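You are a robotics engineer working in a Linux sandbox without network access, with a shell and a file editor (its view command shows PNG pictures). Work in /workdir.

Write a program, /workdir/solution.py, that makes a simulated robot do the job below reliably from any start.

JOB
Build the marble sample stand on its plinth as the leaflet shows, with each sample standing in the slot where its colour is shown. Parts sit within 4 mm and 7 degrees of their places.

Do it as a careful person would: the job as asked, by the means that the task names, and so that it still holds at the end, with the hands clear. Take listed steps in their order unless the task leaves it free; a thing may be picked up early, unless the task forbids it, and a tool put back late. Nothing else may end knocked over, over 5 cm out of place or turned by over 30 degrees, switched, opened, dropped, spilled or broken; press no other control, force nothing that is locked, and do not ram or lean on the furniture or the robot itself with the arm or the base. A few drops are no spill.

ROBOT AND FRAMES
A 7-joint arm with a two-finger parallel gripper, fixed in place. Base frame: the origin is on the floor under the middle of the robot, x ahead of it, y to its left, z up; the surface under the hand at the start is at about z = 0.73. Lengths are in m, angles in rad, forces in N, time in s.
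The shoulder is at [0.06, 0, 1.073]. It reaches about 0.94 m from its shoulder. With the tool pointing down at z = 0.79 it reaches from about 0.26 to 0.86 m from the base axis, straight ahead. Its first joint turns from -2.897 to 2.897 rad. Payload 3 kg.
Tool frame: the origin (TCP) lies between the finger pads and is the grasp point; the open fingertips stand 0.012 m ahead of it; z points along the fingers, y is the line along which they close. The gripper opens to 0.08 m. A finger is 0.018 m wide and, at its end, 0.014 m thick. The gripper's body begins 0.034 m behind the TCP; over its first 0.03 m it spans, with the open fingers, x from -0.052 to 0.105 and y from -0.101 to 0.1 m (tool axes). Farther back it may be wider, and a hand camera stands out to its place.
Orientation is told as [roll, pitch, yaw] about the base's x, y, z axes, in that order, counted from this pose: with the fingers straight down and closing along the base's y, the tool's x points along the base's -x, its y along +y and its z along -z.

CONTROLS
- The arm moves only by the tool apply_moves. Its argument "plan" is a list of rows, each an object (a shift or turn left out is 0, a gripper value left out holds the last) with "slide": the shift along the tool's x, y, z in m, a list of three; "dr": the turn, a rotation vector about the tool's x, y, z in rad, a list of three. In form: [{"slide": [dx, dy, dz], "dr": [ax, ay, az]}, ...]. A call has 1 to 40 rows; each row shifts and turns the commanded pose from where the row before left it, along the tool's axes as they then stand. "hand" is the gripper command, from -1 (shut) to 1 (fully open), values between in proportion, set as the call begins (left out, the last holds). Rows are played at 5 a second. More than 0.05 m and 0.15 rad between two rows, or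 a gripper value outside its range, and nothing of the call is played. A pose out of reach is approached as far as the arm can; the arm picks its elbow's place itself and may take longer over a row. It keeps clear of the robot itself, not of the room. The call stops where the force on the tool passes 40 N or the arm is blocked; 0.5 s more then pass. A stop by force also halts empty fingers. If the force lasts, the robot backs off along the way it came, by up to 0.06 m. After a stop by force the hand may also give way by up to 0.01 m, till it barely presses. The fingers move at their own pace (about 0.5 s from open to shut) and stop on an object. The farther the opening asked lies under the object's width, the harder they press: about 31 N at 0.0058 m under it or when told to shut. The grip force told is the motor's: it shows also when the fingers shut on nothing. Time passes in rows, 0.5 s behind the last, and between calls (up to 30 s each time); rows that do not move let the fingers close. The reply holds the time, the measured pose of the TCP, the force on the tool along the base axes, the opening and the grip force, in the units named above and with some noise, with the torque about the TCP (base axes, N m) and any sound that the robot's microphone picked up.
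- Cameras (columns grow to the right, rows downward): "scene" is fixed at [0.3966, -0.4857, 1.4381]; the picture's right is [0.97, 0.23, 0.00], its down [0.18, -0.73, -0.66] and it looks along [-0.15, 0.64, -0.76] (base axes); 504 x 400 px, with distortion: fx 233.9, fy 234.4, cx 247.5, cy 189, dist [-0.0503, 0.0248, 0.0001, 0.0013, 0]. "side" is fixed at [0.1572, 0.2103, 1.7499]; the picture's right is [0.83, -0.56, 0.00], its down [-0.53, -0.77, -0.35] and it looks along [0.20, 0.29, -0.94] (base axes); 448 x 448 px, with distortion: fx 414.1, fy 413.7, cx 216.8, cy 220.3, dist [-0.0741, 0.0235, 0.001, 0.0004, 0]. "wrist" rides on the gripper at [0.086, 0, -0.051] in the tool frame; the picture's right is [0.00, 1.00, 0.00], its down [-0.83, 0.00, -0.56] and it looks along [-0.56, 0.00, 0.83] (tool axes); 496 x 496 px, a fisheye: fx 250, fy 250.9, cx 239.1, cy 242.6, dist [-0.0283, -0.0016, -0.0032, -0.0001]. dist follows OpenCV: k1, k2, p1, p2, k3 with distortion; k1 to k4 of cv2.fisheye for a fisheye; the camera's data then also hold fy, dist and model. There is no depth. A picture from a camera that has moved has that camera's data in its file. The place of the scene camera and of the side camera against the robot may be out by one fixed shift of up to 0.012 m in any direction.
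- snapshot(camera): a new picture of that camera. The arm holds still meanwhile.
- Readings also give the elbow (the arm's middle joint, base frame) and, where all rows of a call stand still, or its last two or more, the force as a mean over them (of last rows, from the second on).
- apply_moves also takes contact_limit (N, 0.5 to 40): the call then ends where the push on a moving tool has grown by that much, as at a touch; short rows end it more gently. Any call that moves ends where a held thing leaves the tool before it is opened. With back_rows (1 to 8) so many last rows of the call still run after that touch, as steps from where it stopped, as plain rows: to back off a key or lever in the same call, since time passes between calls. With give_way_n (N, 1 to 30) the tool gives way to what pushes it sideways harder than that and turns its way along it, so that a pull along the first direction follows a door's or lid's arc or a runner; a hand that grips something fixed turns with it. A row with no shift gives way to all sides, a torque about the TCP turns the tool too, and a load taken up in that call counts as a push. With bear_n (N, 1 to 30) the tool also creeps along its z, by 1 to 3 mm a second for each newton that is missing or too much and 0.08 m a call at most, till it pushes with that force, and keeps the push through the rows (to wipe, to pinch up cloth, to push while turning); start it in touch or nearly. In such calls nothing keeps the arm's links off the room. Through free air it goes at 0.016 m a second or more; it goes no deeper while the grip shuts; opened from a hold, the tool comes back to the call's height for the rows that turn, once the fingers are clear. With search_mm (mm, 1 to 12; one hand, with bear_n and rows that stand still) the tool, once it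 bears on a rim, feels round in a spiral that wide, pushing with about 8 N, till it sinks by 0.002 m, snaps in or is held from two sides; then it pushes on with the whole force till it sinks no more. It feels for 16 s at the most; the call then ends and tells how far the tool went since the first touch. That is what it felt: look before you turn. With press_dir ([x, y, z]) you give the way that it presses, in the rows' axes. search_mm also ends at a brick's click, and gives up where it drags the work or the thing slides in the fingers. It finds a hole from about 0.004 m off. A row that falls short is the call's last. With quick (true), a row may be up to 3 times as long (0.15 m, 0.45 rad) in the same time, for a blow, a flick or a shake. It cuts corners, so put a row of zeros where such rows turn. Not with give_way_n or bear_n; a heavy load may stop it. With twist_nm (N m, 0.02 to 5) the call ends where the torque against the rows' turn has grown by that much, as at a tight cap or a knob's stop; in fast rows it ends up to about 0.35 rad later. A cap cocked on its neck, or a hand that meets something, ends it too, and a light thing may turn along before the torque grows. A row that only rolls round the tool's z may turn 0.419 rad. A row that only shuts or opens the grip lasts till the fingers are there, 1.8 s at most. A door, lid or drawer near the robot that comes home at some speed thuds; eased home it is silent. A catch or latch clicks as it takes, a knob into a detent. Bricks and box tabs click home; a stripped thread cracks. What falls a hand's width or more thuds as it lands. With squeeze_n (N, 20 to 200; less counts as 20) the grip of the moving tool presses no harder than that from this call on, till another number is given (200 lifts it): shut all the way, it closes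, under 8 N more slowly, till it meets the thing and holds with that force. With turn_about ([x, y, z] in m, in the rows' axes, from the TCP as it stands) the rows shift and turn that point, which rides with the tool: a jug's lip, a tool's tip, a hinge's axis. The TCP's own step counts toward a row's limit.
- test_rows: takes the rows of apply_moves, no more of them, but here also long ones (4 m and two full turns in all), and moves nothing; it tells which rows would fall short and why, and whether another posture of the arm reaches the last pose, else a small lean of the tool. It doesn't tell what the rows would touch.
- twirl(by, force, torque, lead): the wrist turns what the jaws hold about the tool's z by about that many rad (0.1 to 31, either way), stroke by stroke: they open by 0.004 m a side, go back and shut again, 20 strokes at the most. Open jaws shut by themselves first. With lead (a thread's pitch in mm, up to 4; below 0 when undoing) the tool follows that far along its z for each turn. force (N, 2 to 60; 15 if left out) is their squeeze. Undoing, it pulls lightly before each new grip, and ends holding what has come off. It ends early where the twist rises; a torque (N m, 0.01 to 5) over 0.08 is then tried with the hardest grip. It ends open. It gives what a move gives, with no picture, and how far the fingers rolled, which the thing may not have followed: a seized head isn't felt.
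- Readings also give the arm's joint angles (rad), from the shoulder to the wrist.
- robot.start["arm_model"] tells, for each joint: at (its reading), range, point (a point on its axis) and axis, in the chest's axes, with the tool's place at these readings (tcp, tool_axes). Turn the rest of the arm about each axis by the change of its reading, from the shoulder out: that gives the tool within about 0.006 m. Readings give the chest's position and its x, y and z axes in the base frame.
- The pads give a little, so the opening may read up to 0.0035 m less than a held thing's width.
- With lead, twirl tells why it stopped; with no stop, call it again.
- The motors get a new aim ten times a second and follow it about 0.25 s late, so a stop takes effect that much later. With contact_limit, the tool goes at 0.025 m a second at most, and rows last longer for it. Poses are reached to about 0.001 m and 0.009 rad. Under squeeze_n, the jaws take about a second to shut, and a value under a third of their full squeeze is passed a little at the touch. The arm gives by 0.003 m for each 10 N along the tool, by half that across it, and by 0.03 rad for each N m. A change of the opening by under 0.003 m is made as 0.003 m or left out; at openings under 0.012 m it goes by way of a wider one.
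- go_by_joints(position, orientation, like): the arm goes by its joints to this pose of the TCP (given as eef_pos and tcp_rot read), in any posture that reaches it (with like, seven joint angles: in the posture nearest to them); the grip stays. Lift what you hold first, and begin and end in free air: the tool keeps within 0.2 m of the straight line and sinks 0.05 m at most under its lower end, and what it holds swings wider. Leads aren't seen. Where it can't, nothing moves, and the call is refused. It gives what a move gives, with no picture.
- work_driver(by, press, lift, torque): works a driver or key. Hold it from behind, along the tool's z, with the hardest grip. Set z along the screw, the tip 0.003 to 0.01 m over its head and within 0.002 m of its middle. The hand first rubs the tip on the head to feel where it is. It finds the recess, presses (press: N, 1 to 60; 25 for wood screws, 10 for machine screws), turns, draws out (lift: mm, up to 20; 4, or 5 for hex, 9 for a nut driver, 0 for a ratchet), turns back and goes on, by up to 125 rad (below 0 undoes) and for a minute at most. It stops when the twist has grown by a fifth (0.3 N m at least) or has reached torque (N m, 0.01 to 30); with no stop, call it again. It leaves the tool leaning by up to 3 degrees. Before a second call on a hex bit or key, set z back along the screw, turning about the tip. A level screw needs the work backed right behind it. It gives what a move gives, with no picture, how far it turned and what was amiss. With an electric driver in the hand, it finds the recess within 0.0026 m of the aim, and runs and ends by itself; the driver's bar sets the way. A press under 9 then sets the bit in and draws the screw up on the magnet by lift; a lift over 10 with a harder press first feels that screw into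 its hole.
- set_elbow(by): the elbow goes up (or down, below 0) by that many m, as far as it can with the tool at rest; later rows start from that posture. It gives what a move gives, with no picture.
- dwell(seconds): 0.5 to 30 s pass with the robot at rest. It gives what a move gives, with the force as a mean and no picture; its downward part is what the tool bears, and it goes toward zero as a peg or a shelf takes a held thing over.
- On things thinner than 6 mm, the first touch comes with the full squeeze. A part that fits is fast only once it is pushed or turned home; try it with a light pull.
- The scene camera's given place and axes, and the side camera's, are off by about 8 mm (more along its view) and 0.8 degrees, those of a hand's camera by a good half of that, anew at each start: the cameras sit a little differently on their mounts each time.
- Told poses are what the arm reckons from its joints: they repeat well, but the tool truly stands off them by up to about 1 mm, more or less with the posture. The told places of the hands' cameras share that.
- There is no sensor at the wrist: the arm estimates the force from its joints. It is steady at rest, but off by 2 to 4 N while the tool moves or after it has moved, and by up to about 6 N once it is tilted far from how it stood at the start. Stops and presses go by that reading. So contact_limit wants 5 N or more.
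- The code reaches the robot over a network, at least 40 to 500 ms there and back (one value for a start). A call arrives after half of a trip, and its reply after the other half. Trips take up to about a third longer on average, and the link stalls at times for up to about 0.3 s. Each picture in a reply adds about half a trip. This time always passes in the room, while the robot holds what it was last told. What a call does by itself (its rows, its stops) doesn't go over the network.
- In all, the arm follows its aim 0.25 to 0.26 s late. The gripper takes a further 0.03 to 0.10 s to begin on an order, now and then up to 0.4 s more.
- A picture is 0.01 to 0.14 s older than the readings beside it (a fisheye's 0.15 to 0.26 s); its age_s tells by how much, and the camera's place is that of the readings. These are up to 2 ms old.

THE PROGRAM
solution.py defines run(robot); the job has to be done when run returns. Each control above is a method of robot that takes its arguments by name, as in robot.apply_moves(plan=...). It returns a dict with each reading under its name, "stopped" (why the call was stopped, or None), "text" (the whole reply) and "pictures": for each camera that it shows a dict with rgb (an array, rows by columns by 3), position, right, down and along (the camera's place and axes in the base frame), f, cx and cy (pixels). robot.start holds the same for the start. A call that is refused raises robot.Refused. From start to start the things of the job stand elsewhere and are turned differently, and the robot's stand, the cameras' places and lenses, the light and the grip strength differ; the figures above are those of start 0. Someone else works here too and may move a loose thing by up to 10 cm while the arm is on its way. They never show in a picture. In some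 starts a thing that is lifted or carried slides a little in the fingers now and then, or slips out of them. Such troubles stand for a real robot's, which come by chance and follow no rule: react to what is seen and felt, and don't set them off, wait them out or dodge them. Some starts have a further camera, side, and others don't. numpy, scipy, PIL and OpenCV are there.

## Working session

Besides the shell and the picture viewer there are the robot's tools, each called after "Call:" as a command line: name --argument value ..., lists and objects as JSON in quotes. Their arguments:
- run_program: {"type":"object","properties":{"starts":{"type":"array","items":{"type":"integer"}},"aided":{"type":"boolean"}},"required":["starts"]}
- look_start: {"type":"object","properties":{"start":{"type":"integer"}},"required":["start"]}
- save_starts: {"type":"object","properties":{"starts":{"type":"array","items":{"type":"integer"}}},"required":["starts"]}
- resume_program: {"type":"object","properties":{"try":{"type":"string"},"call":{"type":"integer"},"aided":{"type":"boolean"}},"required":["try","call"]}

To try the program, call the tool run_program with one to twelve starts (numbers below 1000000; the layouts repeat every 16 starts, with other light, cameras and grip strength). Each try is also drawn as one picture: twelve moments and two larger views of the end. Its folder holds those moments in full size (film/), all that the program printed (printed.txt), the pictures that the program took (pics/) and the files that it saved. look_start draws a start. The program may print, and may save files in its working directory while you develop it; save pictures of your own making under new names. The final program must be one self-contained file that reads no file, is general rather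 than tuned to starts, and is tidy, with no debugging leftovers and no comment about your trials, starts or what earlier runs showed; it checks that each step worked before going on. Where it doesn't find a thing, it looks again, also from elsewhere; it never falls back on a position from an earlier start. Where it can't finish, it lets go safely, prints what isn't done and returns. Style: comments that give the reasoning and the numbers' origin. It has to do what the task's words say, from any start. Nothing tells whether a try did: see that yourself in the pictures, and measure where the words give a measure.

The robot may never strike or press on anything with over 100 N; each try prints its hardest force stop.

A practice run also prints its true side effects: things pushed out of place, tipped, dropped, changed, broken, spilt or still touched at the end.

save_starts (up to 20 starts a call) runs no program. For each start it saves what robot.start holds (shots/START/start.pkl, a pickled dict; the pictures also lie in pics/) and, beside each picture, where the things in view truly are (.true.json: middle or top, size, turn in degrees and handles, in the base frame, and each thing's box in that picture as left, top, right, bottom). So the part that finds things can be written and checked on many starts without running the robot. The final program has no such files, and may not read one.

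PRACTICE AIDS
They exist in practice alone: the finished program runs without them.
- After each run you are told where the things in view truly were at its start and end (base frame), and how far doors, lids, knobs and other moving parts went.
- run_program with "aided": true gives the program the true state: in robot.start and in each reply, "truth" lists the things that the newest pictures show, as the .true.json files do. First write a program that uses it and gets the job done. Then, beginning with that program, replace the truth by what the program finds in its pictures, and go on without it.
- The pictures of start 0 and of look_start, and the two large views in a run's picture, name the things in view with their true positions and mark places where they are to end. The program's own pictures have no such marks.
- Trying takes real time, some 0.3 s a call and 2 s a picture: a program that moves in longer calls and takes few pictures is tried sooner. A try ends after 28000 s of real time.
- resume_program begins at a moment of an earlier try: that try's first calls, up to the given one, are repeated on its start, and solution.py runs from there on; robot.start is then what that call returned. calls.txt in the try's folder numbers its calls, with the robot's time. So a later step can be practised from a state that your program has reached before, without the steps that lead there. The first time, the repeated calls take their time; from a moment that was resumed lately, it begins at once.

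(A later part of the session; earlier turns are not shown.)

```bash
cd /workdir && ls && wc -l src/* && cat src/a_geom.py src/b_view.py
```

```text
build.py
dev
old
pics
runs
shots
solution.py
src
start0
truthtab.py
  207 src/a_geom.py
   53 src/b_view.py
  162 src/c_fit.py
  192 src/d_find.py
  141 src/e_arm.py
  228 src/f_plan.py
  226 src/g_bench.py
  288 src/h_job.py
 1497 total
import numpy as np
import cv2
from scipy.optimize import least_squares, linear_sum_assignment
from scipy.spatial.transform import Rotation

# Poses are 4x4 matrices in metres; figures of the parts are written in millimetres.
MM = 1e-3
DEG = np.pi / 180
X, Y, Z = np.eye(3)
HERE = np.eye(4)


class Trouble(Exception):
    """A step did not go as planned."""


def shift(x=0.0, y=0.0, z=0.0):
    pose = np.eye(4)
    pose[:3, 3] = x, y, z
    return pose


def turn(vector):
    pose = np.eye(4)
    pose[:3, :3] = Rotation.from_rotvec(vector).as_matrix()
    return pose


def step(six):
    """The pose made of a shift and a rotation vector."""
    return shift(*six[:3]) @ turn(six[3:])


def as_six(pose):
    return np.r_[pose[:3, 3], Rotation.from_matrix(pose[:3, :3]).as_rotvec()]


def inv(pose):
    out = np.eye(4)
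    out[:3, :3] = pose[:3, :3].T
    out[:3, 3] = -pose[:3, :3].T @ pose[:3, 3]
    return out


def apply(pose, points):
    return points @ pose[:3, :3].T + pose[:3, 3]


def raised(pose, height):
    return shift(z=height) @ pose


def level(pose):
    """The same pose with its z axis upright."""
    return shift(*pose[:3, 3]) @ turn(Z * heading(pose))


def wrap(angle):
    return (angle + np.pi) % (2 * np.pi) - np.pi


def heading(pose):
    return np.arctan2(pose[1, 0], pose[0, 0])


def spread(low, high, spacing):
    """The middles of equal pieces of an interval that are no longer than spacing."""
    n = max(1, int(np.ceil((high - low) / spacing)))
    return low + (np.arange(n) + 0.5) * (high - low) / n


def all_round(degrees, spacing):
    return np.arange(0, degrees, spacing) * DEG


def lattice(*axes):
    return np.stack(np.meshgrid(*axes, indexing="ij"), -1).reshape(-1, len(axes))


def skin(boxes, spacing):
    """Points all over the surfaces of boxes, corners and edges included."""
    out = []
    for box in boxes:
        points = lattice(*[np.linspace(a, b, int(np.ceil((b - a) / spacing)) + 1) for a, b in box])
        out.append(points[(np.isclose(points, box[:, 0]) | np.isclose(points, box[:, 1])).any(1)])
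    return np.vstack(out)


def distance(boxes, points):
    """Signed distance of each point from the nearest of the boxes."""
    off = np.abs(points[:, None] - boxes.mean(2)) - 0.5 * (boxes[..., 1] - boxes[..., 0])
    return (np.linalg.norm(np.maximum(off, 0), axis=2) + np.minimum(off.max(2), 0)).min(1)


def hidden(boxes, eye, points, margin):
    """Whether the boxes, grown by margin, stand between the eye and each point."""
    ray = points - eye
    ray = np.where(np.abs(ray) < 1e-9, 1e-9, ray)[:, None]
    a, b = (boxes[..., 0] - margin - eye) / ray, (boxes[..., 1] + margin - eye) / ray
    enter, leave = np.minimum(a, b).max(2), np.maximum(a, b).min(2)
    return ((enter < leave) & (enter < 1) & (leave > 0)).any(1)


def boxes_mm(rows):
    return np.array(rows, float).reshape(-1, 3, 2) * MM


class Shape:
    """Boxes (x0, x1, y0, y1, z0, z1 in mm) less cut-outs, with the edges that a picture shows."""

    def __init__(self, solids, cuts=(), piece=6 * MM):
        self.solids, self.cuts = boxes_mm(solids), boxes_mm(cuts)
        self.bounds = np.c_[self.solids[..., 0].min(0), self.solids[..., 1].max(0)]
        self.skin = skin(self.solids, 6 * MM)
        self.core = skin(self.solids + np.array([2 * MM, -2 * MM]), 8 * MM)
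        planes = [np.unique(np.r_[self.solids, self.cuts][:, a].round(6)) for a in range(3)]
        cells = lattice(*[0.5 * (p[1:] + p[:-1]) for p in planes])
        full = distance(self.solids, cells) < 0
        if len(self.cuts):
            full &= distance(self.cuts, cells) > 0
        full = np.pad(full.reshape([len(p) - 1 for p in planes]), 1)
        # An outer edge runs where just one of the four cells round a grid line is solid.
        pieces = []
        for a, b, c in ((0, 1, 2), (1, 2, 0), (2, 0, 1)):
            grid = full.transpose(a, b, c)
            for j, k in np.ndindex(len(planes[b]), len(planes[c])):
                four = grid[:, j:j + 2, k:k + 2].reshape(-1, 4)
                kind = np.where(four.sum(1) == 1, four.argmax(1), -1)
                ends = np.flatnonzero(np.diff(kind))
                for first, last in zip(ends[:-1], ends[1:]):
                    if kind[last] < 0:
                        continue
                    e = np.eye(3)
                    low, high = planes[a][first] + MM, planes[a][last] - MM
                    middles = spread(low, high, piece)
                    for m in middles:
                        pieces.append((m * e[a] + planes[b][j] * e[b] + planes[c][k] * e[c],
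                                       e[a] * (high - low) / len(middles),
                                       e[b] * (1 - 2 * (kind[last] // 2)),
                                       e[c] * (1 - 2 * (kind[last] % 2))))
        pieces = np.array(pieces)
        self.middle, self.run, self.faces = pieces[:, 0], pieces[:, 1], pieces[:, 2:]
        # The rim of a cut-out is told apart, since the dark side of it is known.
        self.rim = (distance(self.cuts, self.middle) < 1e-6 if len(self.cuts)
                    else np.zeros(len(pieces), bool))


def centred(x, y, half_x, half_y, z0, z1):
    return x - half_x, x + half_x, y - half_y, y + half_y, z0, z1


# The kit, as measured in close pictures. In each part's frame x runs to the right, y to the
# back and z up, as the part stands in the finished stand. Every joint has 1.5 mm of play.
PITCH = 62          # from one sample slot to the next
CHEEK_X, CHEEK_Y = 104, 20      # the plinth's long slots
FRONT_Y = -58       # the plinth's row of sample slots
SLOT_DEPTH = 16
SEATS = ((-32, 40), (14, 82))   # y and floor of the rail seats in a cheek, each 12 deep
FORK = (46, 156)    # y and floor of the fork in a cheek's post
NOTCH = 6           # depth of the notches by which rails and header straddle the cheeks

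# Plinth, rail and the two holders have their origin in the middle of their top.
PLINTH = Shape([centred(0, 0, 125, 88, -22, 0)],
               [centred(s * CHEEK_X, CHEEK_Y, 6.75, 56.75, -SLOT_DEPTH, 0) for s in (-1, 1)]
               + [centred(k * PITCH, FRONT_Y, 25.75, 6.75, -SLOT_DEPTH, 0) for k in (-1, 0, 1)])
RAIL = Shape([centred(0, 0, 120, 14, -24, 0)],
             [centred(k * PITCH, 0, 25.75, 6.75, -SLOT_DEPTH, 0) for k in (-1, 0, 1)]
             + [centred(s * CHEEK_X, 0, 6.75, 14, -24, -24 + NOTCH) for s in (-1, 1)])
RACK = Shape([centred(0, 0, 130, 105, -18, 0)], piece=10 * MM)
CHEEK_HOLDER = Shape([centred(0, 0, 60, 70, -24, 0)],
                     [centred(x, 0, 6.75, 56.75, -18, 0) for x in (-33, 33)], piece=8 * MM)
# Cheek, header and sample have theirs in the middle of their foot.
CHEEK = Shape([(-6, 6) + yz for yz in (
    (-56, 56, 0, 40), (-56, -46.75, 0, 52), (-17.25, 56, 0, 52), (-8.5, 56, 0, 82),
    (-8.5, -0.75, 0, 94), (28.75, 56, 0, 94), (36, 56, 0, 156), (36, 42.25, 0, 174),
    (49.75, 56, 0, 174))])
HEADER = Shape([centred(0, 0, 120, 3, 0, 46)],
               [centred(s * CHEEK_X, 0, 6.75, 3, 0, NOTCH) for s in (-1, 1)])
SAMPLE = Shape([centred(0, 0, 25, 6, 0, 50)], piece=4 * MM)
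# The leaflet is an A3 sheet; its origin is the middle of its lower edge, and z runs up the sheet.
LEAFLET = Shape([(-210, 210, 0, 2, 0, 297)], piece=15 * MM)
LEAFLET_LEAN = 30 * DEG

# Where the parts stand in their holders as they are delivered.
CHEEKS_HELD = [shift(x * MM, 0, -18 * MM) for x in (-33, 33)]
SAMPLES_HELD = [shift(x * MM, y * MM, -12 * MM) for y in (-85, -30, 25) for x in (-82, 0, 82)]
HEADER_HELD = shift(0, 85 * MM, -12 * MM)

# The hand in the tool frame: the body in three tiers, a housing on one side, the camera's stalk
# and the camera on the other.
HAND_BODY = boxes_mm([(-19, 19, -102, 102, -55, -35), (-24, 24, -104, 104, -80, -55),
                      (-32, 32, -104, 104, -130, -80), (-53, -19, -15, 15, -90, -46),
                      (-48, 48, -48, 48, -230, -130)])
HAND_CAMERA = boxes_mm([(25, 80, -7, 7, -102, -68), (72, 104, -15, 15, -92, -49),
                        (104, 117, -15, 15, -92, -58)])
DOWN = np.diag([-1.0, 1.0, -1.0, 1.0])      # the tool's axes at zero roll, pitch and yaw
# The wrist camera's nominal place in the tool frame (columns: right, down, along).
MOUNT = np.array([[0, -0.8265, -0.5629, 0.0862], [1, 0, 0, 0.0005],
                  [0, -0.5629, 0.8265, -0.0511], [0, 0, 0, 1]])


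def fingers(opening):
    """The boxes of both fingers: the tip, the slanting shank in two steps, and the carriage."""
    w = opening / MM / 2
    one = [(-9, 9, w, w + 15, -9, 12), (-10, 10, w + 4, w + 21, -19, -9),
           (-11, 11, w + 6, w + 27, -26, -19), (-11, 11, w + 4, w + 27, -37, -26)]
    return boxes_mm(one + [(a, b, -d, -c, e, f) for a, b, c, d, e, f in one])


class View:
    """One picture of the wrist camera, with the hand's pose and opening when it was taken."""

    def __init__(self, picture, opening, mount_error, mount=MOUNT):
        told = np.eye(4)
        u, _, vt = np.linalg.svd(np.c_[picture["right"], picture["down"], picture["along"]])
        told[:3, :3], told[:3, 3] = u @ vt, picture["position"]
        self.told, self.opening = told, opening
        self.hand = told @ inv(mount)
        self.camera = told @ mount_error
        self.focal = np.array([picture["f"], picture.get("fy", picture["f"])])
        self.centre = np.array([picture["cx"], picture["cy"]])
        self.dist = np.asarray(picture["dist"], float)
        self.rgb = np.asarray(picture["rgb"], np.float32)
        # The lens blurs light, not pixel values, so edges lie true only with the gamma undone.
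        self.light = (self.rgb / 255) ** 2.2

    def pixels(self, points, camera=None):
        """OpenCV's fisheye model."""
        local = apply(inv(self.camera if camera is None else camera), points)
        radius = np.hypot(local[..., 0], local[..., 1]) + 1e-12
        angle = np.minimum(np.arctan2(radius, local[..., 2]), 1.5)
        a2, k = angle * angle, self.dist
        bent = angle * (1 + a2 * (k[0] + a2 * (k[1] + a2 * (k[2] + a2 * k[3]))))
        return local[..., :2] * (bent / radius)[..., None] * self.focal + self.centre

    def inside(self, pixels, border=6):
        """Whether pixels lie in the picture and in the lens's circle (1.02 focal lengths)."""
        size = np.array(self.rgb.shape[1::-1]) - 1
        return ((np.linalg.norm(pixels - self.centre, axis=-1) < 1.02 * self.focal[0] - border)
                & (pixels > border).all(-1) & (pixels < size - border).all(-1))

    def open_to(self, points, things=(), margin=1.2 * MM):
        """Whether points can be seen past the hand and past things, given as (shape, pose)."""
        seen = self.inside(self.pixels(points))
        hand = np.r_[HAND_BODY[:3], fingers(self.opening)]
        for boxes, pose in [(hand, self.hand)] + [(s.solids, p) for s, p in things]:
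            if seen.any():
                back = inv(pose)
                eye = apply(back, self.camera[:3, 3])
                seen[seen] = ~hidden(boxes, eye, apply(back, points[seen]), margin)
        return seen


def sample_image(image, pixels, smooth=cv2.INTER_LINEAR):
    flat = pixels.reshape(-1, 2).astype(np.float32)
    count = len(flat)
    # remap wants a map of under 32767 rows and columns.
    flat = np.pad(flat, ((0, 1024 - count % 1024), (0, 0))).reshape(-1, 1024, 2)
    out = cv2.remap(image, flat, None, smooth, borderMode=cv2.BORDER_REPLICATE)
    return out.reshape((-1,) + image.shape[2:])[:count].reshape(pixels.shape[:-1] + image.shape[2:])
```

```bash
cd /workdir && cat src/c_fit.py src/d_find.py
```

```text
ROUNDING = 0.4 * MM     # the radius of the kit's edges


class Edges:
    """The edge pieces of posed shapes that a view should show, and the edges found beside each."""

    PEAKS = 6       # candidates kept for each piece
    PITCH = 0.5     # px between the samples of a profile

    def __init__(self, view, parts, others, reach):
        eye = view.camera[:3, 3]
        middle, run, dark, way = [], [], [], []
        for k, (shape, pose) in enumerate(parts):
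            local_eye = apply(inv(pose), eye)
            toward = np.einsum("nfk,nk->nf", shape.faces, local_eye - shape.middle)
            facing = toward > 0
            keep = facing.any(1) & ~hidden(shape.solids, local_eye, shape.middle, -0.2 * MM)
            keep[keep] = view.open_to(apply(pose, shape.middle[keep]),
                                      list(parts[:k]) + list(parts[k + 1:]) + list(others))
            # Across the rim of a slot in a top face, the slot's side is the darker one.
            across = shape.faces.sum(1)
            into_slot = (across - Z) * (shape.rim & (across[:, 2] > 0))[:, None]
            # Edges are rounded: an outline is where the ray grazes the rounding, a crease its middle.
            normal = np.where(facing.all(1, keepdims=True), 1, np.abs(toward[:, ::-1]))
            normal = np.einsum("nf,nfk->nk", normal / np.linalg.norm(normal, axis=1)[:, None], shape.faces)
            middle.append(apply(pose, (shape.middle + ROUNDING * (normal - across))[keep]))
            run.append(shape.run[keep] @ pose[:3, :3].T)
            dark.append(into_slot[keep] @ pose[:3, :3].T)
            way.append(np.abs(shape.run[keep]).argmax(1))
        middle, run, dark, way = map(np.concatenate, (middle, run, dark, way))
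        along = view.pixels(middle + run / 2) - view.pixels(middle - run / 2)
        length = np.linalg.norm(along, axis=1)
        keep = length > 1
        self.view, self.points, self.way = view, middle[keep], way[keep]
        self.weight = np.minimum(length[keep] / 6, 1)
        self.pixels, along = view.pixels(self.points), along[keep]
        self.normal = np.c_[-along[:, 1], along[:, 0]] / length[keep, None]
        side = view.pixels(self.points + dark[keep] * MM) - self.pixels
        self.find_peaks(along, np.sign((side * self.normal).sum(1)), reach)

    def find_peaks(self, along, dark_side, reach):
        offsets = np.arange(-np.ceil(reach) - 2, np.ceil(reach) + 2.01, self.PITCH)
        spots = (self.pixels[:, None, None] + offsets[:, None, None] * self.normal[:, None, None]
                 + spread(-0.5, 0.5, 0.25)[:, None] * along[:, None, None])
        profile = sample_image(self.view.light, spots, cv2.INTER_CUBIC).mean(2).clip(0)
        slope = np.linalg.norm(profile[:, 5:-1] - profile[:, 1:-5], axis=2)
        before, here, after = slope[:, :-2], slope[:, 1:-1], slope[:, 2:]
        peak = (here > before) & (here >= after)
        place = offsets[4:-4] + self.PITCH * 0.5 * (before - after) / np.minimum(
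            before - 2 * here + after, -1e-9)
        # Contrast is a ratio, so that it doesn't depend on the light; 0.006 stands for the grain.
        logs = np.log(profile + 0.006)
        jump = logs[:, 7:-1] - logs[:, 1:-7]
        grey = jump.mean(2)
        contrast = np.sqrt(grey ** 2 + 4 * ((jump - grey[..., None]) ** 2).sum(2))
        quality = peak * contrast ** 2 / (contrast ** 2 + 0.3 ** 2)
        quality *= grey * dark_side[:, None] <= 0
        quality *= self.view.inside(spots[:, 4:-4, 0], 3)
        best = np.argsort(-quality, axis=1)[:, :self.PEAKS]
        self.quality = np.take_along_axis(quality, best, 1)
        self.place = np.where(self.quality > 0, np.take_along_axis(place, best, 1), 0)

    def offsets(self, move):
        """How far across itself each piece goes in the picture if the shapes move (px)."""
        return ((self.view.pixels(apply(move, self.points)) - self.pixels) * self.normal).sum(1)

    def slopes(self, frame):
        """The same for each of the six small shifts and turns of frame."""
        back = inv(frame)
        return np.stack([self.offsets(frame @ step(six) @ back) for six in 1e-5 * np.eye(6)], 1) / 1e-5


def agreement(place, quality, offsets, width):
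    """For each piece, how well its best candidate matches the offset, and where that one lies."""
    miss = place - offsets[:, None]
    match = quality / (1 + (miss / width) ** 2) ** 2
    best = match.argmax(1)[:, None]
    return np.take_along_axis(match, best, 1)[:, 0], np.take_along_axis(miss, best, 1)[:, 0]


class Fit:
    """Moves posed shapes, as one body, until their edges lie on those in the views.

    sigma says how far the body may be off, as shifts along and turns about the axes of frame.
    span gives the same as ranges (three of them at most) that are first tried out on a grid
    round start. The result is `move`, to be put before the poses, and `merit`, from 0 to 1.
    """

    NOISE = 0.6     # px for each piece: twice the scatter, as neighbouring pieces err alike

    def __init__(self, views, parts, frame, sigma, others=(), span=None, start=(0,) * 6):
        self.views, self.parts, self.others, self.frame = views, parts, others, frame
        self.sigma = np.maximum(sigma, 1e-7)
        self.six = np.array(start, float)
        if span is not None:
            self.search(np.asarray(span, float))
        for widths in ((2.5, 1.8, 1.3), (1.0, 0.8, 0.8)):
            self.refine(widths)
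        self.pose = self.move @ frame

    @property
    def move(self):
        return step(as_six(self.frame @ step(self.six) @ inv(self.frame)))

    def measure(self, reach):
        parts = [(shape, self.move @ pose) for shape, pose in self.parts]
        self.edges = [Edges(view, parts, self.others, reach) for view in self.views]
        slopes = [edges.slopes(self.move @ self.frame) for edges in self.edges]
        return [np.concatenate(rows) for rows in (
            slopes, [e.place for e in self.edges], [e.quality for e in self.edges],
            [e.weight for e in self.edges])]

    def search(self, span):
        slopes = self.measure(1)[0]
        if len(slopes) < 5:
            return
        # The grid is as fine as 1.2 px for most pieces, but has 25 steps a side at most.
        travel = np.percentile(np.abs(slopes), 85, axis=0) * span
        counts = np.minimum(np.ceil(travel / 1.2), 12).astype(int)
        grid = lattice(*[np.linspace(-s, s, 2 * n + 1) if n else [0] for s, n in zip(span, counts)])
        width = max(1.2, (travel / np.maximum(counts, 1)).max())
        reach = min(np.percentile(np.abs(slopes) @ span, 85) + 2, 45)
        slopes, place, quality, weight = self.measure(reach)
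        bins = np.arange(-np.ceil(reach), np.ceil(reach) + 0.01, 0.5)
        table = (quality[:, None] / (1 + ((place[:, None] - bins[:, None]) / width) ** 2) ** 2).max(2)
        table[:, [0, -1]] = 0
        score = np.zeros(len(grid))
        for row, slope, share in zip(table, slopes, weight):
            score += share * row[np.rint((grid @ slope - bins[0]) * 2).astype(int).clip(0, len(bins) - 1)]
        # Among equally good matches the one nearest to the guess wins.
        score *= 1 - 0.04 * ((grid / np.maximum(span, 1e-9)) ** 2).sum(1)
        self.six = as_six(step(self.six) @ step(grid[score.argmax()]))

    def refine(self, widths):
        slopes, place, quality, weight = self.measure(2 * widths[0] + 1)
        change, prior = np.zeros(6), np.diag(self.sigma ** -2.0)
        for width in np.repeat(widths, 2):
            match, miss = agreement(place, quality, slopes @ change, width)
            pull = slopes.T * (match * weight / self.NOISE ** 2)
            self.cover = np.linalg.inv(pull @ slopes + prior)
            change += self.cover @ (pull @ miss - prior @ (self.six + change))
        self.six = as_six(step(self.six) @ step(change))
        match = agreement(place, quality, slopes @ change, 1.5)[0]
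        # The merit is the share of edges found. A rail that has moved along itself still shows
        # all its long edges, so half of the merit goes by the weakest of the three directions.
        way = np.concatenate([edges.way for edges in self.edges])
        sought, found = np.bincount(way, weight, 3), np.bincount(way, match * weight, 3)
        self.count = sought.sum()
        self.support = found.sum() / max(self.count, 10)
        shares = found[sought >= 5] / sought[sought >= 5]
        self.merit = (self.support + min(shares, default=0)) / 2


def loose(across, up, tilt, yaw):
    """A sigma or span in mm and degrees, for a frame whose z points up."""
    return np.array([across * MM, across * MM, up * MM, tilt * DEG, tilt * DEG, yaw * DEG])


def best_fit(fits):
    return max(fits, key=lambda fit: fit.merit)


def tones(rgb):
    """Colour as red and blue against green, and lightness, all as logarithms."""
    logs = np.log(np.asarray(rgb, np.float32) + 8)
    return np.stack([logs[..., 0] - logs[..., 1], logs[..., 2] - logs[..., 1], logs.mean(-1)], -1)


def tones_at(view, points):
    """The tones of points against the table's in the same picture, which cancels the light."""
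    return tones(sample_image(view.rgb, view.pixels(points))) - view.table


def table_tone(view, middle):
    """The commonest tone of the table within 0.3 m of a point on it."""
    offsets = lattice(spread(-0.3, 0.3, 0.012), spread(-0.3, 0.3, 0.012), [0.0])
    points = middle + offsets[np.linalg.norm(offsets, axis=1) < 0.3]
    points = points[view.open_to(points)]
    if len(points) < 50:
        return np.median(tones(view.rgb)[100:-100, 100:-100].reshape(-1, 3), 0)
    seen = tones(sample_image(view.rgb, view.pixels(points)))
    scaled = seen / (0.03, 0.03, 0.2)
    near = ((scaled[::4, None] - scaled) ** 2).sum(2) < 1
    return np.median(seen[near[near.sum(1).argmax()]], 0)


def like(tone, scatter):
    """A test of how well tones match one material, from 0 to 1."""
    return lambda seen: 1 / (1 + ((((seen - tone) / scatter) ** 2).sum(-1) / 4) ** 2)


# The kit's materials. Shade changes lightness much and colour little, hence the scatters.
GREEN_STONE = like((-0.26, 0.13, -0.2), (0.04, 0.04, 0.3))
PALE_WOOD = like((0.10, -0.24, 0.05), (0.04, 0.06, 0.25))
DARK_WOOD = like((0.19, -0.16, -0.9), (0.07, 0.07, 0.3))
GREEN_PAINT = like((-0.32, 0.03, -0.6), (0.07, 0.06, 0.3))
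PAPER = like((-0.07, 0.03, 0.5), (0.06, 0.07, 0.22))
BARE = like((0.0, -0.04, -0.25), (0.04, 0.07, 0.3))     # the table and the holders


def candidates(views, middle, radius, probes, yaws, count):
    """The best poses on a level for a pattern of colours, as (score, pose), best first.

    Each probe is (points in the thing's frame, test, weight). The pattern is tried every 5 mm
    within radius of middle, whose height it keeps, and at each of the yaws.
    """
    cell = 5 * MM
    half = int(max(np.linalg.norm(p[:, :2], axis=1).max() for p, _, _ in probes) / cell) + 2
    n = int(radius / cell) + half
    axis = np.arange(-n, n + 1) * cell
    floor = middle + lattice(axis, axis, [0.0])
    layers = []
    for points, test, weight in probes:
        for height in np.unique(points[:, 2]):
            spots = floor + height * Z
            total, sight = np.zeros(len(spots)), np.full(len(spots), 1e-6)
            for view in views:
                share = view.open_to(spots) / ((spots - view.camera[:3, 3]) ** 2).sum(1) ** 2
                total += share * test(tones_at(view, spots))
                sight += share
            layers.append(((total / sight).reshape(len(axis), -1).astype(np.float32),
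                           points[points[:, 2] == height], weight / len(points)))
    best, best_yaw = np.full((len(axis),) * 2, -np.inf), np.zeros((len(axis),) * 2)
    for yaw in yaws:
        score = 0
        for image, points, weight in layers:
            kernel = np.zeros((2 * half + 1,) * 2, np.float32)
            at = np.rint(apply(turn(Z * yaw), points)[:, :2] / cell).astype(int) + half
            np.add.at(kernel, tuple(at.T), weight)
            score = score + cv2.filter2D(image, -1, kernel, borderType=cv2.BORDER_CONSTANT)
        best_yaw[score > best] = yaw
        best = np.maximum(best, score)
    best, best_yaw = best.ravel(), best_yaw.ravel()
    best[np.linalg.norm(floor - middle, axis=1) > radius] = -np.inf
    found = []
    while len(found) < count and best.max() > 0.05:
        k = best.argmax()
        found.append((best[k], shift(*floor[k]) @ turn(Z * best_yaw[k])))
        best[np.linalg.norm(floor - floor[k], axis=1) < 0.03] = -np.inf
    return found


def patch(half_x, half_y, z):
    return lattice(spread(-half_x, half_x, 5), spread(-half_y, half_y, 5), [z]) * MM


def repeated(points, poses):
    return np.vstack([apply(pose, points) for pose in poses]).round(4)


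def placed(body, pose):
    """A body, a list of (shape, pose in the body's frame), put at a pose."""
    return [(shape, pose @ inner) for shape, inner in body]


def pattern(body, test):
    """Probes for a body of one material: points inside it show that, and points round it don't."""
    points = np.vstack([apply(pose, shape.skin) for shape, pose in body])
    low, high = points.min(0), points.max(0)
    grid = lattice(*[spread(low[k] - 0.025, high[k] + 0.025, 5 * MM) for k in (0, 1)],
                   np.linspace(low[2], high[2], 5)[[1, 3]])
    away = np.min([distance(shape.solids, apply(inv(pose), grid)) for shape, pose in body], 0)
    return [(grid[away < 0], test, 1), (grid[(away > 12 * MM) & (away < 22 * MM)], test, -0.8)]


def covered(seen):
    return 1 - BARE(seen)


# A full rack: nine spots that are not bare wood, with bare lanes between and round them.
LANES = [shift(x * MM, -30 * MM, -12 * MM) for x in (-121, -41, 41, 121)]
RACK_PATTERN = [(repeated(patch(20, 3, 47), SAMPLES_HELD), covered, 1),
                (repeated(patch(115, 2, 35), [HEADER_HELD]), covered, 0.3),
                (repeated(patch(5, 70, 35), LANES), covered, -1.3)]
# The leaflet's blank margins and the blank band under its upper pictures, with no paper in front.
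SHEET = turn(-X * LEAFLET_LEAN)
LEAFLET_PATTERN = [
    (repeated(lattice(spread(-205, 205, 8), [0], [8, 152]) * MM, [SHEET]), PAPER, 0.6),
    (repeated(lattice([-203, 203], [0], [40, 80, 120]) * MM, [SHEET]), PAPER, 0.4),
    (repeated(lattice([-222, 222], [0], [8, 40]) * MM, [SHEET]), PAPER, -0.3),
    (patch(200, 5, 0) - 14 * MM * Y, PAPER, -0.7)]
FULL_RACK = [(RACK, HERE), (HEADER, HEADER_HELD)] + [(SAMPLE, pose) for pose in SAMPLES_HELD]
FULL_HOLDER = [(CHEEK_HOLDER, HERE)] + [(CHEEK, pose) for pose in CHEEKS_HELD]


def find(views, body, probes, middle, radius, yaws, others=(), count=5):
    """Looks for a body on a level, by colour and then by edges. Gives the fits, best first."""
    fits = []
    for score, pose in candidates(views, middle, radius, probes, yaws, count):
        # Far views blur and near ones differ by the mount's error, so the two nearest are used.
        near = [v for v in views if v.open_to(apply(pose, patch(60, 60, 0))).mean() > 0.6]
        near = sorted(near, key=lambda v: np.linalg.norm(v.camera[:3, 3] - pose[:3, 3]))[:2]
        if near:
            # Colour tells least about a long thing's place along itself.
            fit = best_fit(Fit(near, placed(body, pose), pose, loose(30, 2, 0.01, 10), others,
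                               loose(12, 0, 0, 7), (x * MM, 0, 0, 0, 0, 0)) for x in (0, -20, 20))
            fit.score = score
            fits.append(fit)
    return sorted(fits, key=lambda fit: -fit.merit - 0.3 * fit.score)


def calibrate(views, plinth):
    """Finds how the camera really sits on the hand: then all views agree where the plinth is."""
    seen, sigma = [], loose(10, 10, 1.5, 3)
    for view in views:
        fit = Fit([view], [(PLINTH, plinth)], plinth, sigma, span=loose(12, 0, 0, 2))
        fit = Fit([view], [(PLINTH, fit.pose)], fit.pose, sigma)
        if fit.support > 0.6 and fit.count > 60:
            seen.append((view.told, inv(view.camera) @ fit.pose))
    if len(seen) < 4:
        raise Trouble("the plinth shows in too few pictures")

    def poses(x):
        return step(x[:6]), level(plinth) @ step(np.r_[x[6:9], 0, 0, x[9]])

    def misfit(x):
        # Told poses are good to about 0.5 mm and 0.2 degrees, and the mount to 5 mm and 0.5.
        error, where = poses(x)
        rows = [as_six(inv(where) @ told @ error @ local) / loose(0.5, 0.5, 0.25, 0.12)
                for told, local in seen]
        return np.r_[np.ravel(rows), x[:6] / loose(5, 5, 0.5, 0.5)]

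    best = least_squares(misfit, np.zeros(10), x_scale=1e-3, loss="soft_l1")
    note("calib", len(seen), six(poses(best.x)[0]), poses(best.x)[1][:3, 3] * 1000, np.sqrt(np.mean(best.fun ** 2)))
    return poses(best.x)


# Where the leaflet's picture of the finished stand shows the samples' faces (mm across and up the
# sheet): front, middle and back row, each from left to right.
SHOWN = [(-32, 43), (-7, 40), (18, 37), (-27, 67), (-2, 64), (23, 62), (-22, 90), (3, 88), (29, 85)]
SWATCH = lattice(spread(-6, 6, 2), [0], spread(-5, 5, 2)) * MM
SAMPLE_TOP = patch(21, 3, 50)


def colour_at(views, points, others=()):
    """The median tone of some points, from the nearest view that shows them."""
    for view in sorted(views, key=lambda v: np.linalg.norm(v.camera[:3, 3] - points[0])):
        seen = view.open_to(points, others)
        if seen.mean() > 0.7:
            return np.median(tones_at(view, points[seen]), 0)
    raise Trouble("a colour can't be seen")


def match_colours(shown, found):
    """Which of the found colours each shown one is, and by how much any swap would be worse."""
    # Print and stone are lit differently, so each set is counted from its own mean.
    shown, found = [(c - np.mean(c, 0)) * (1, 1, 0.6) for c in (shown, found)]
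    cost = ((shown[:, None] - found) ** 2).sum(2)
    order = linear_sum_assignment(cost)[1]
    cost = cost[:, order]
    swap = cost + cost.T - cost.diagonal() - cost.diagonal()[:, None]
    return order, swap[np.triu_indices(len(order), 1)].min()
```

```bash
cd /workdir && cat src/e_arm.py src/f_plan.py
```

```text
SHOULDER = np.array([0.06, 0.0, 1.073])
STILL = {"slide": [0.0, 0.0, 0.0]}


def tool_at(x=0.0, y=0.0, z=0.0, yaw=0.0, tilt=0.0, lean=0.0):
    """A tool pose in a part's frame (mm, degrees). With no yaw the camera is at the part's front.

    Tilt is about the line along which the fingers close, and lowers the camera; lean is across it.
    """
    return (shift(x * MM, y * MM, z * MM) @ turn(Z * (90 + yaw) * DEG) @ turn(X * lean * DEG)
            @ turn(-Y * tilt * DEG) @ DOWN)


def looking_at(x, y, z, away, yaw=0.0, slant=20.0):
    """The tool pose that shows a point of a part's frame from `away` mm, `slant` off the vertical.

    With the tool upright, the part of the picture that the hand leaves free is centred at 20 degrees.
    """
    pose = tool_at(yaw=yaw, tilt=slant - 20)
    ray = apply(turn(Z * yaw * DEG) @ turn(X * slant * DEG), -Z)
    return shift(*(np.array([x, y, z]) - away * ray) * MM - apply(pose, MOUNT[:3, 3])) @ pose


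def wrist(pose):
    """How far the wrist is from the shoulder, and the last joint's angle, for a pose of the tool.

    By the arm's model the wrist lies 0.21 m behind the TCP and 0.088 m off the tool's axis.
    """
    to_shoulder = apply(inv(pose), SHOULDER) + 0.21 * Z
    angle = np.arctan2(-to_shoulder[1], to_shoulder[0])
    return (np.hypot(np.hypot(*to_shoulder[:2]) - 0.088, to_shoulder[2]),
            wrap(angle + np.pi / 4) - np.pi / 4)


def reachable(pose, reach=0.70):
    """The stretched arm gives 0.719 m; the last joint turns from -3.65 to 2.08 rad."""
    stretch, angle = wrist(pose)
    return (0.2 < stretch < reach and -3.5 < angle < 1.95
            and np.linalg.norm(pose[:2, 3] - SHOULDER[:2]) > 0.24)


def between(a, b, spacing=0.045, swing=0.13):
    """Poses from a to b in a straight line, turning the way round that the last joint allows."""
    def split(pose):
        x, y, z, w = Rotation.from_matrix((pose @ DOWN)[:3, :3]).as_quat()
        bearing = np.arctan2(*(pose[1::-1, 3] - SHOULDER[1::-1])) + np.pi / 4
        yaw = bearing + wrap(2 * np.arctan2(z, w) - bearing)
        return np.r_[pose[:3, 3], as_six(turn(-Z * yaw) @ pose @ DOWN)[3:], yaw]

    first, change = split(a), split(b) - split(a)
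    count = int(np.ceil(max(np.linalg.norm(change[:3]) / spacing,
                            (np.linalg.norm(change[3:6]) + abs(change[6])) / swing, 1e-6)))
    sevens = first + change * np.linspace(0, 1, count + 1)[1:, None]
    return [shift(*s[:3]) @ turn(Z * s[6]) @ turn(s[3:6]) @ DOWN for s in sevens]


class Arm:
    """Moves the tool to poses in the base frame and takes pictures with the wrist camera."""

    def __init__(self, robot):
        self.robot = robot
        self.mount, self.mount_error = MOUNT, np.eye(4)
        # The told places of tool and camera disagree by up to 1 mm, though they are one body.
        # All is measured with the camera, so the tool's pose is counted from the camera's.
        self.to_camera = np.eye(4)
        self.take(robot.start)
        self.aim, self.landings = self.reading, 0

    def take(self, reply):
        turned = np.eye(4)
        turned[:3, :3] = Rotation.from_euler("xyz", reply["tcp_rot"]).as_matrix()
        self.reading = shift(*reply["eef_pos"]) @ turned @ DOWN
        self.width, self.force = reply["grip_width"], np.array(reply["ft_force"])
        self.stopped = reply["stopped"]

    @property
    def pose(self):
        return self.reading @ self.to_camera

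    @property
    def target(self):
        return self.aim @ self.to_camera

    def look(self, picture=None):
        picture = picture or self.robot.snapshot(camera="wrist")["pictures"]["wrist"]
        view = View(picture, self.width, self.mount_error, self.mount)
        self.to_camera = inv(self.reading) @ view.hand
        return view

    def play(self, poses, rest=0, **options):
        """Runs through poses, one a row, and then rests for some rows. False if it was stopped."""
        rows, begin = [], self.aim
        for pose in poses:
            pose = pose @ inv(self.to_camera)
            six = as_six(inv(self.aim) @ pose)
            rows.append({"slide": six[:3].tolist(), "dr": six[3:].tolist()})
            self.aim = pose
        rows += [STILL] * rest
        for first in range(0, len(rows), 40):
            self.take(self.robot.apply_moves(plan=rows[first:first + 40], **options))
            if self.stopped:
                break
        # Rows add to the commanded pose, which is never told. After a long way or a stop, the
        # reading is the best guess of it; over short ways the readings' scatter is averaged out.
        far = np.linalg.norm(as_six(inv(begin) @ self.aim) * [1, 1, 1, 0.2, 0.2, 0.2]) > 0.03
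        self.landings = 0 if far or self.stopped else min(self.landings + 1, 2)
        self.miss = as_six(inv(self.aim) @ self.reading)
        self.aim = step(as_six(self.aim @ step(self.miss / (self.landings + 1))))
        return not self.stopped

    def line(self, targets, **pace):
        poses = [self.target]
        for target in targets:
            # The arm follows 0.25 s late, so a pause at each corner keeps it from being cut.
            poses += [poses[-1]] * (len(poses) > 1) + between(poses[-1], target, **pace)
        return poses[1:]

    def go(self, *targets, rest=2, spacing=0.045, **options):
        """Goes through free air."""
        if not self.play(self.line(targets, spacing=spacing), rest, **options):
            raise Trouble(f"the arm was stopped on its way ({self.stopped})")
        if np.linalg.norm(self.miss[:3]) > 6 * MM or np.linalg.norm(self.miss[3:]) > 3 * DEG:
            raise Trouble("the arm fell short of its aim")

    def settle(self, target):
        """Goes to a pose close by. Joints at rest stick, so all are set moving by a small detour."""
        detour = shift(2 * MM, 2 * MM, 5 * MM) @ target @ turn(np.full(3, 0.015))
        if not self.play(self.line([detour, target]), 4):
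            raise Trouble(f"the arm was stopped on its way ({self.stopped})")

    def feel(self, *legs, limit=7.0):
        """Creeps through (pose, metres a row) legs until something is touched. True if it was."""
        poses = [self.target]
        for target, spacing in legs:
            poses += between(poses[-1], target, spacing, 10 * spacing)
        return not self.play(poses[1:], contact_limit=limit)

    def open(self, width):
        self.play([], 1, hand=float(np.clip(width / 0.04 - 1, -1, 1)))


class Part:
    """A thing on the table.

    looks: the test for its colour.  base: the holder or plinth that it stands in, if any.
    seats: for a part of the stand, the things that carry it there, each with its place on them.
    """

    def __init__(self, name, shape, pose, looks=None, base=None):
        self.name, self.shape, self.pose, self.looks, self.base = name, shape, pose, looks, base
        self.seats, self.lost, self.failed_grips = [], False, []
        self.home = (base, inv(base.pose) @ pose) if base else None
        # What comes in a holder is kept the way round that it stands there, unless it falls.
        self.twins = [HERE] if base else TWINS.get(shape)

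    def goal(self):
        """Its place in the stand: in one seat, or across two."""
        places = [host.pose @ seat for host, seat in self.seats]
        if len(places) == 1:
            return places[0]
        left, right = (place[:3, 3] for place in places)
        across = right - left
        return (shift(*(left + right) / 2) @ turn(Z * np.arctan2(across[1], across[0]))
                @ turn(-Y * np.arcsin(across[2] / np.linalg.norm(across))))

    def misses(self, pose):
        """How far the corners of its foot are from their places, along the stand's axes."""
        return apply(inv(self.goal()) @ pose, CORNERS[self.shape]) - CORNERS[self.shape]


def posed(parts):
    return [(part.shape, part.pose) for part in parts]


# How far each part sinks from the first touch of its seat to the floor.
SINK = {CHEEK: SLOT_DEPTH * MM, SAMPLE: SLOT_DEPTH * MM, RAIL: (12 + NOTCH) * MM,
        HEADER: (174 - FORK[1] + NOTCH) * MM}
# The corners that must pass the rims of the seat.
CORNERS = {CHEEK: lattice([-6, 6], [-56, 56], [0]) * MM,
           SAMPLE: lattice([-25, 25], [-6, 6], [0]) * MM,
           RAIL: lattice([-CHEEK_X, CHEEK_X], [0], [-24]) * MM,
           HEADER: lattice([-CHEEK_X, CHEEK_X], [0], [0]) * MM}


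def resting(shape, axis=X, degrees=0):
    """The pose of a shape that is turned about an axis and then laid over the origin."""
    pose = turn(axis * degrees * DEG) @ shift(*-shape.bounds.mean(1))
    return raised(pose, -apply(pose, shape.skin)[:, 2].min())


# The ways in which a part can rest on the table. One grip turns each into an earlier one.
RESTS = {SAMPLE: [resting(SAMPLE), resting(SAMPLE, X, 90)],
         CHEEK: [resting(CHEEK), resting(CHEEK, Y, 90), resting(CHEEK, Y, -90)],
         RAIL: [resting(RAIL), resting(RAIL, Y, 90), resting(RAIL, X, 90), resting(RAIL, X, 180)],
         HEADER: [resting(HEADER), resting(HEADER, X, 90), resting(HEADER, X, -90)]}
# The turns that leave a part looking the same.
TWINS = {CHEEK: [HERE], HEADER: [HERE], RAIL: [HERE, turn(Z * np.pi)],
         SAMPLE: [shift(z=25 * MM) @ turn(Z * np.pi * flip) @ turn(Y * np.pi / 2 * quarter)
                  @ shift(z=-25 * MM) for flip in range(2) for quarter in range(4)]}


class Grip:
    """One way to hold a part; figures in mm and degrees.

    tool: the tool's pose in the part's frame.  width: the part's thickness between the pads.
    cost: lower is better.  spare: the room beside each pad as the fingers come down.
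    rock: how the part is tipped in its holder's play as it is taken.
    short: how far over the floor of its seat it is let go.
    """

    def __init__(self, tool, width, cost, spare=6.0, rock=0.0, short=0.0):
        self.tool, self.width, self.cost = tool, width * MM, cost
        self.short, self.opening = short * MM, (width + 2 * spare) * MM
        self.rock = shift(z=6 * MM) @ turn(X * rock * DEG) @ shift(z=-6 * MM)
        self.taking = self.rock @ tool
        self.release = self.width + 6 * MM


def tip_depth(tilt):
    """How far the lowest corner of a fingertip, 18 mm wide and 12 mm ahead, lies under the TCP."""
    return 12 * np.cos(tilt * DEG) + 9 * abs(np.sin(tilt * DEG))


def cheek_grips():
    # By its faces at the upper step, near its centre of mass, tilted to pass in front of the post.
    return [Grip(tool_at(0, y, z, tilt=tilt), 12, (abs(tilt - 30) + abs(y - 2) + z - 70) / 10)
            for tilt in (25, 30, 35, 40, 45) for y in (2, -4) for z in (70, 76)]


def rail_grips():
    # Across its width, with the fingertips 4 mm off the table.
    return [Grip(tool_at(x, 0, tip_depth(tilt) - 20, yaw, tilt), 28,
                 abs(x) / 20 + abs(tilt) / 8 + (6 - spare) / 2, spare)
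            for x in (0, -15, 15, -31, 31, -50, 50, -70, 70) for yaw in (-90, 90)
            for tilt in (0, 12, -12, 24, -24) for spare in (6, 3)]


def header_grips():
    # By its faces. Held nearer to the camera's end, that end shows in the picture. It can be
    # tipped by up to 7 degrees in the rack, which keeps the hand off what stands behind it.
    return [Grip(tool_at(side * x, 0, z, side * 90, tilt), 6,
                 abs(x - 45) / 25 + abs(tilt) / 15 + rock / 3 + (z - 36) / 6, rock=rock)
            for side in (1, -1) for x in (45, 65, 80, 25, 0, -25, -45, -65, -80) for z in (36, 42)
            for tilt in (0, 10, 15, 20, 30, -15, -30) for rock in (0, 3, 6)]


def sample_grips():
    # By its narrow sides. A finger doesn't fit between two samples in the stand, so the last of a
    # row is held by its top 9 mm and let go in the slot, 1.5 mm over its neighbours.
    grips = []
    for tilt in (0, 10, 20, 25, 30, 35, 40):
        ahead = np.clip(12 * np.sin(tilt * DEG) - 9 * np.cos(tilt * DEG), -3, 3) if tilt else 0
        for depth, short in ((20, 0), (15, 0), (9, 10.5)):
            tool = tool_at(0, -ahead * bool(short), 50 + tip_depth(tilt) - depth, 0, tilt)
            cost = short + tilt / 10 if short else abs(tilt - 10) / 15 + (20 - depth) / 5
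            grips.append(Grip(tool, 50, cost, 5, short=short))
    return grips


def turning_grips(rest, width, spots, yaw):
    """Grips on a lying part with the hand slanted, so that a quarter turn stands the part up."""
    return [Grip(inv(rest) @ tool_at(x, y, tip_depth(tilt) + max(z, 1.5), yaw + flip, tilt), width,
                 abs(abs(tilt) - 45) / 10 + k / 10, 5)
            for k, (x, y, z) in enumerate(spots) for flip in (0, 180)
            for tilt in (45, -45, 35, -35, 55, -55)]


# Grips that put a part into the stand, and grips that only move it to a better place on the table.
GRIPS = {CHEEK: cheek_grips(), RAIL: rail_grips(), HEADER: header_grips(), SAMPLE: sample_grips()}
RAIL_ENDS = [(x, 0, 4) for x in (-95, 95)]
RELAYS = {
    SAMPLE: GRIPS[SAMPLE] + turning_grips(RESTS[SAMPLE][1], 50, [(0, -10, 0), (0, -4, 0)], 0)
    + [Grip(tool_at(x, 0, 40, yaw, tilt), 12, abs(x) / 10 + abs(tilt) / 15)
       for x in (0, -10, 10) for yaw in (-90, 90) for tilt in (0, 15, -15, 30, -30)],
    # A lying cheek is taken across its upper step, from y = -8.5 to 56, at 73 mm from its foot.
    CHEEK: GRIPS[CHEEK] + turning_grips(RESTS[CHEEK][1], 64.5, [(73 - 87, 23.75, 0)], 0)
    + turning_grips(RESTS[CHEEK][2], 64.5, [(87 - 73, 23.75, 0)], 0),
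    RAIL: GRIPS[RAIL] + turning_grips(RESTS[RAIL][0], 28, RAIL_ENDS, 90)
    + turning_grips(RESTS[RAIL][2], 24, RAIL_ENDS, 90)
    + turning_grips(RESTS[RAIL][3], 28, RAIL_ENDS, 90),
    HEADER: GRIPS[HEADER]}

BODY_SKIN = skin(np.r_[HAND_BODY, HAND_CAMERA], 6 * MM)
LIFT = 0.04     # the hand comes down this far to take a part, and goes up as far on leaving it


def strain(tool):
    """A cost for poses near the limits of the arm; infinite beyond them."""
    if tool[2, 2] > -0.5 or not (reachable(tool, 0.713) and reachable(raised(tool, LIFT), 0.713)):
        return np.inf
    stretch, angle = wrist(tool)
    return ((max(stretch - 0.66, 0) / 0.02) ** 2 + max(0.27 - stretch, 0) / 0.02
            + max(abs(angle + np.pi / 4) - 2.2, 0) * 2)


class Space:
    """The room that the table and some things, given as (shape, pose), leave for the hand."""

    def __init__(self, things, table):
        self.things, self.table = things, table

    def gap(self, points):
        """The least distance of points from anything; 0.03 m is as good as any more."""
        least = min(0.03, points[:, 2].min() - self.table)
        for shape, pose in self.things:
            local = apply(inv(pose), points)
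            local = local[((local > shape.bounds[:, 0] - 0.03)
                           & (local < shape.bounds[:, 1] + 0.03)).all(1)]
            if len(local):
                least = min(least, distance(shape.solids, local).min())
        return least

    def room(self, tool, opening, load=None):
        """How near the hand, and what it holds, comes to things. Fingers may come 3 mm nearer."""
        body = BODY_SKIN if load is None else np.r_[BODY_SKIN, load]
        return min(self.gap(apply(tool, body)),
                   self.gap(apply(tool, skin(fingers(opening), 5 * MM))) + 3 * MM)

    def admits(self, tool, opening, shape, pose):
        """Whether the open hand can come straight down to tool, round a part."""
        space = Space(self.things + [(shape, pose)], self.table)
        return all(space.room(raised(tool, up), opening) > 4 * MM for up in (0, 0.015, LIFT))

    def route(self, start, target, opening, load=None):
        """Up, across and down to target, 15 mm clear of things and no higher than need be."""
        def free(a, b, need):
            return all(reachable(pose, 0.715) and self.room(pose, opening, load) > need
                       for pose in between(a, b, 0.02, 0.1))

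        ends = [self.room(end, opening, load) for end in (start, target)]
        if ends[0] > 15 * MM and free(start, target, 15 * MM):
            return [target]
        ends = [min(end - MM, 4 * MM) for end in ends]
        top = max(start[2, 3], target[2, 3])
        # At the edge of its reach the arm can't rise without drawing in.
        for up, back in sorted(lattice(np.arange(0, 0.25, 0.03), [0, 0.04, 0.08, 0.14]), key=sum):
            via = []
            for end in (start, target):
                inward = np.r_[SHOULDER[:2] - end[:2, 3], 0]
                via.append(shift(*inward / np.linalg.norm(inward) * back)
                           @ raised(end, top + up - end[2, 3]))
            if (free(via[0], via[0], 15 * MM) and free(via[0], via[1], 15 * MM)
                    and free(start, via[0], ends[0]) and free(via[1], target, ends[1])):
                return via + [target]
        raise Trouble("there is no free way for the hand")

    def moves(self, part, grips, places):
        """Yields (pose of the part, grip, place) for each way to bring it there, best first."""
        options = []
        for twin in part.twins:
            pose = part.pose @ twin
            for grip in grips:
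                cost = grip.cost + strain(pose @ grip.taking) + 3 * part.failed_grips.count(grip)
                if cost < np.inf:
                    options += [(cost + strain(raised(place, grip.short) @ grip.tool) + k / 50,
                                 pose, grip, place) for k, place in enumerate(places)]
        known = {}
        for cost, pose, grip, place in sorted(options, key=lambda option: option[0]):
            if cost == np.inf:
                break
            key = pose.tobytes(), grip
            if key not in known:
                known[key] = self.admits(pose @ grip.taking, grip.opening, part.shape,
                                         pose @ grip.rock)
            if known[key] and self.admits(raised(place, grip.short) @ grip.tool, grip.release,
                                          part.shape, place):
                yield pose, grip, place
```

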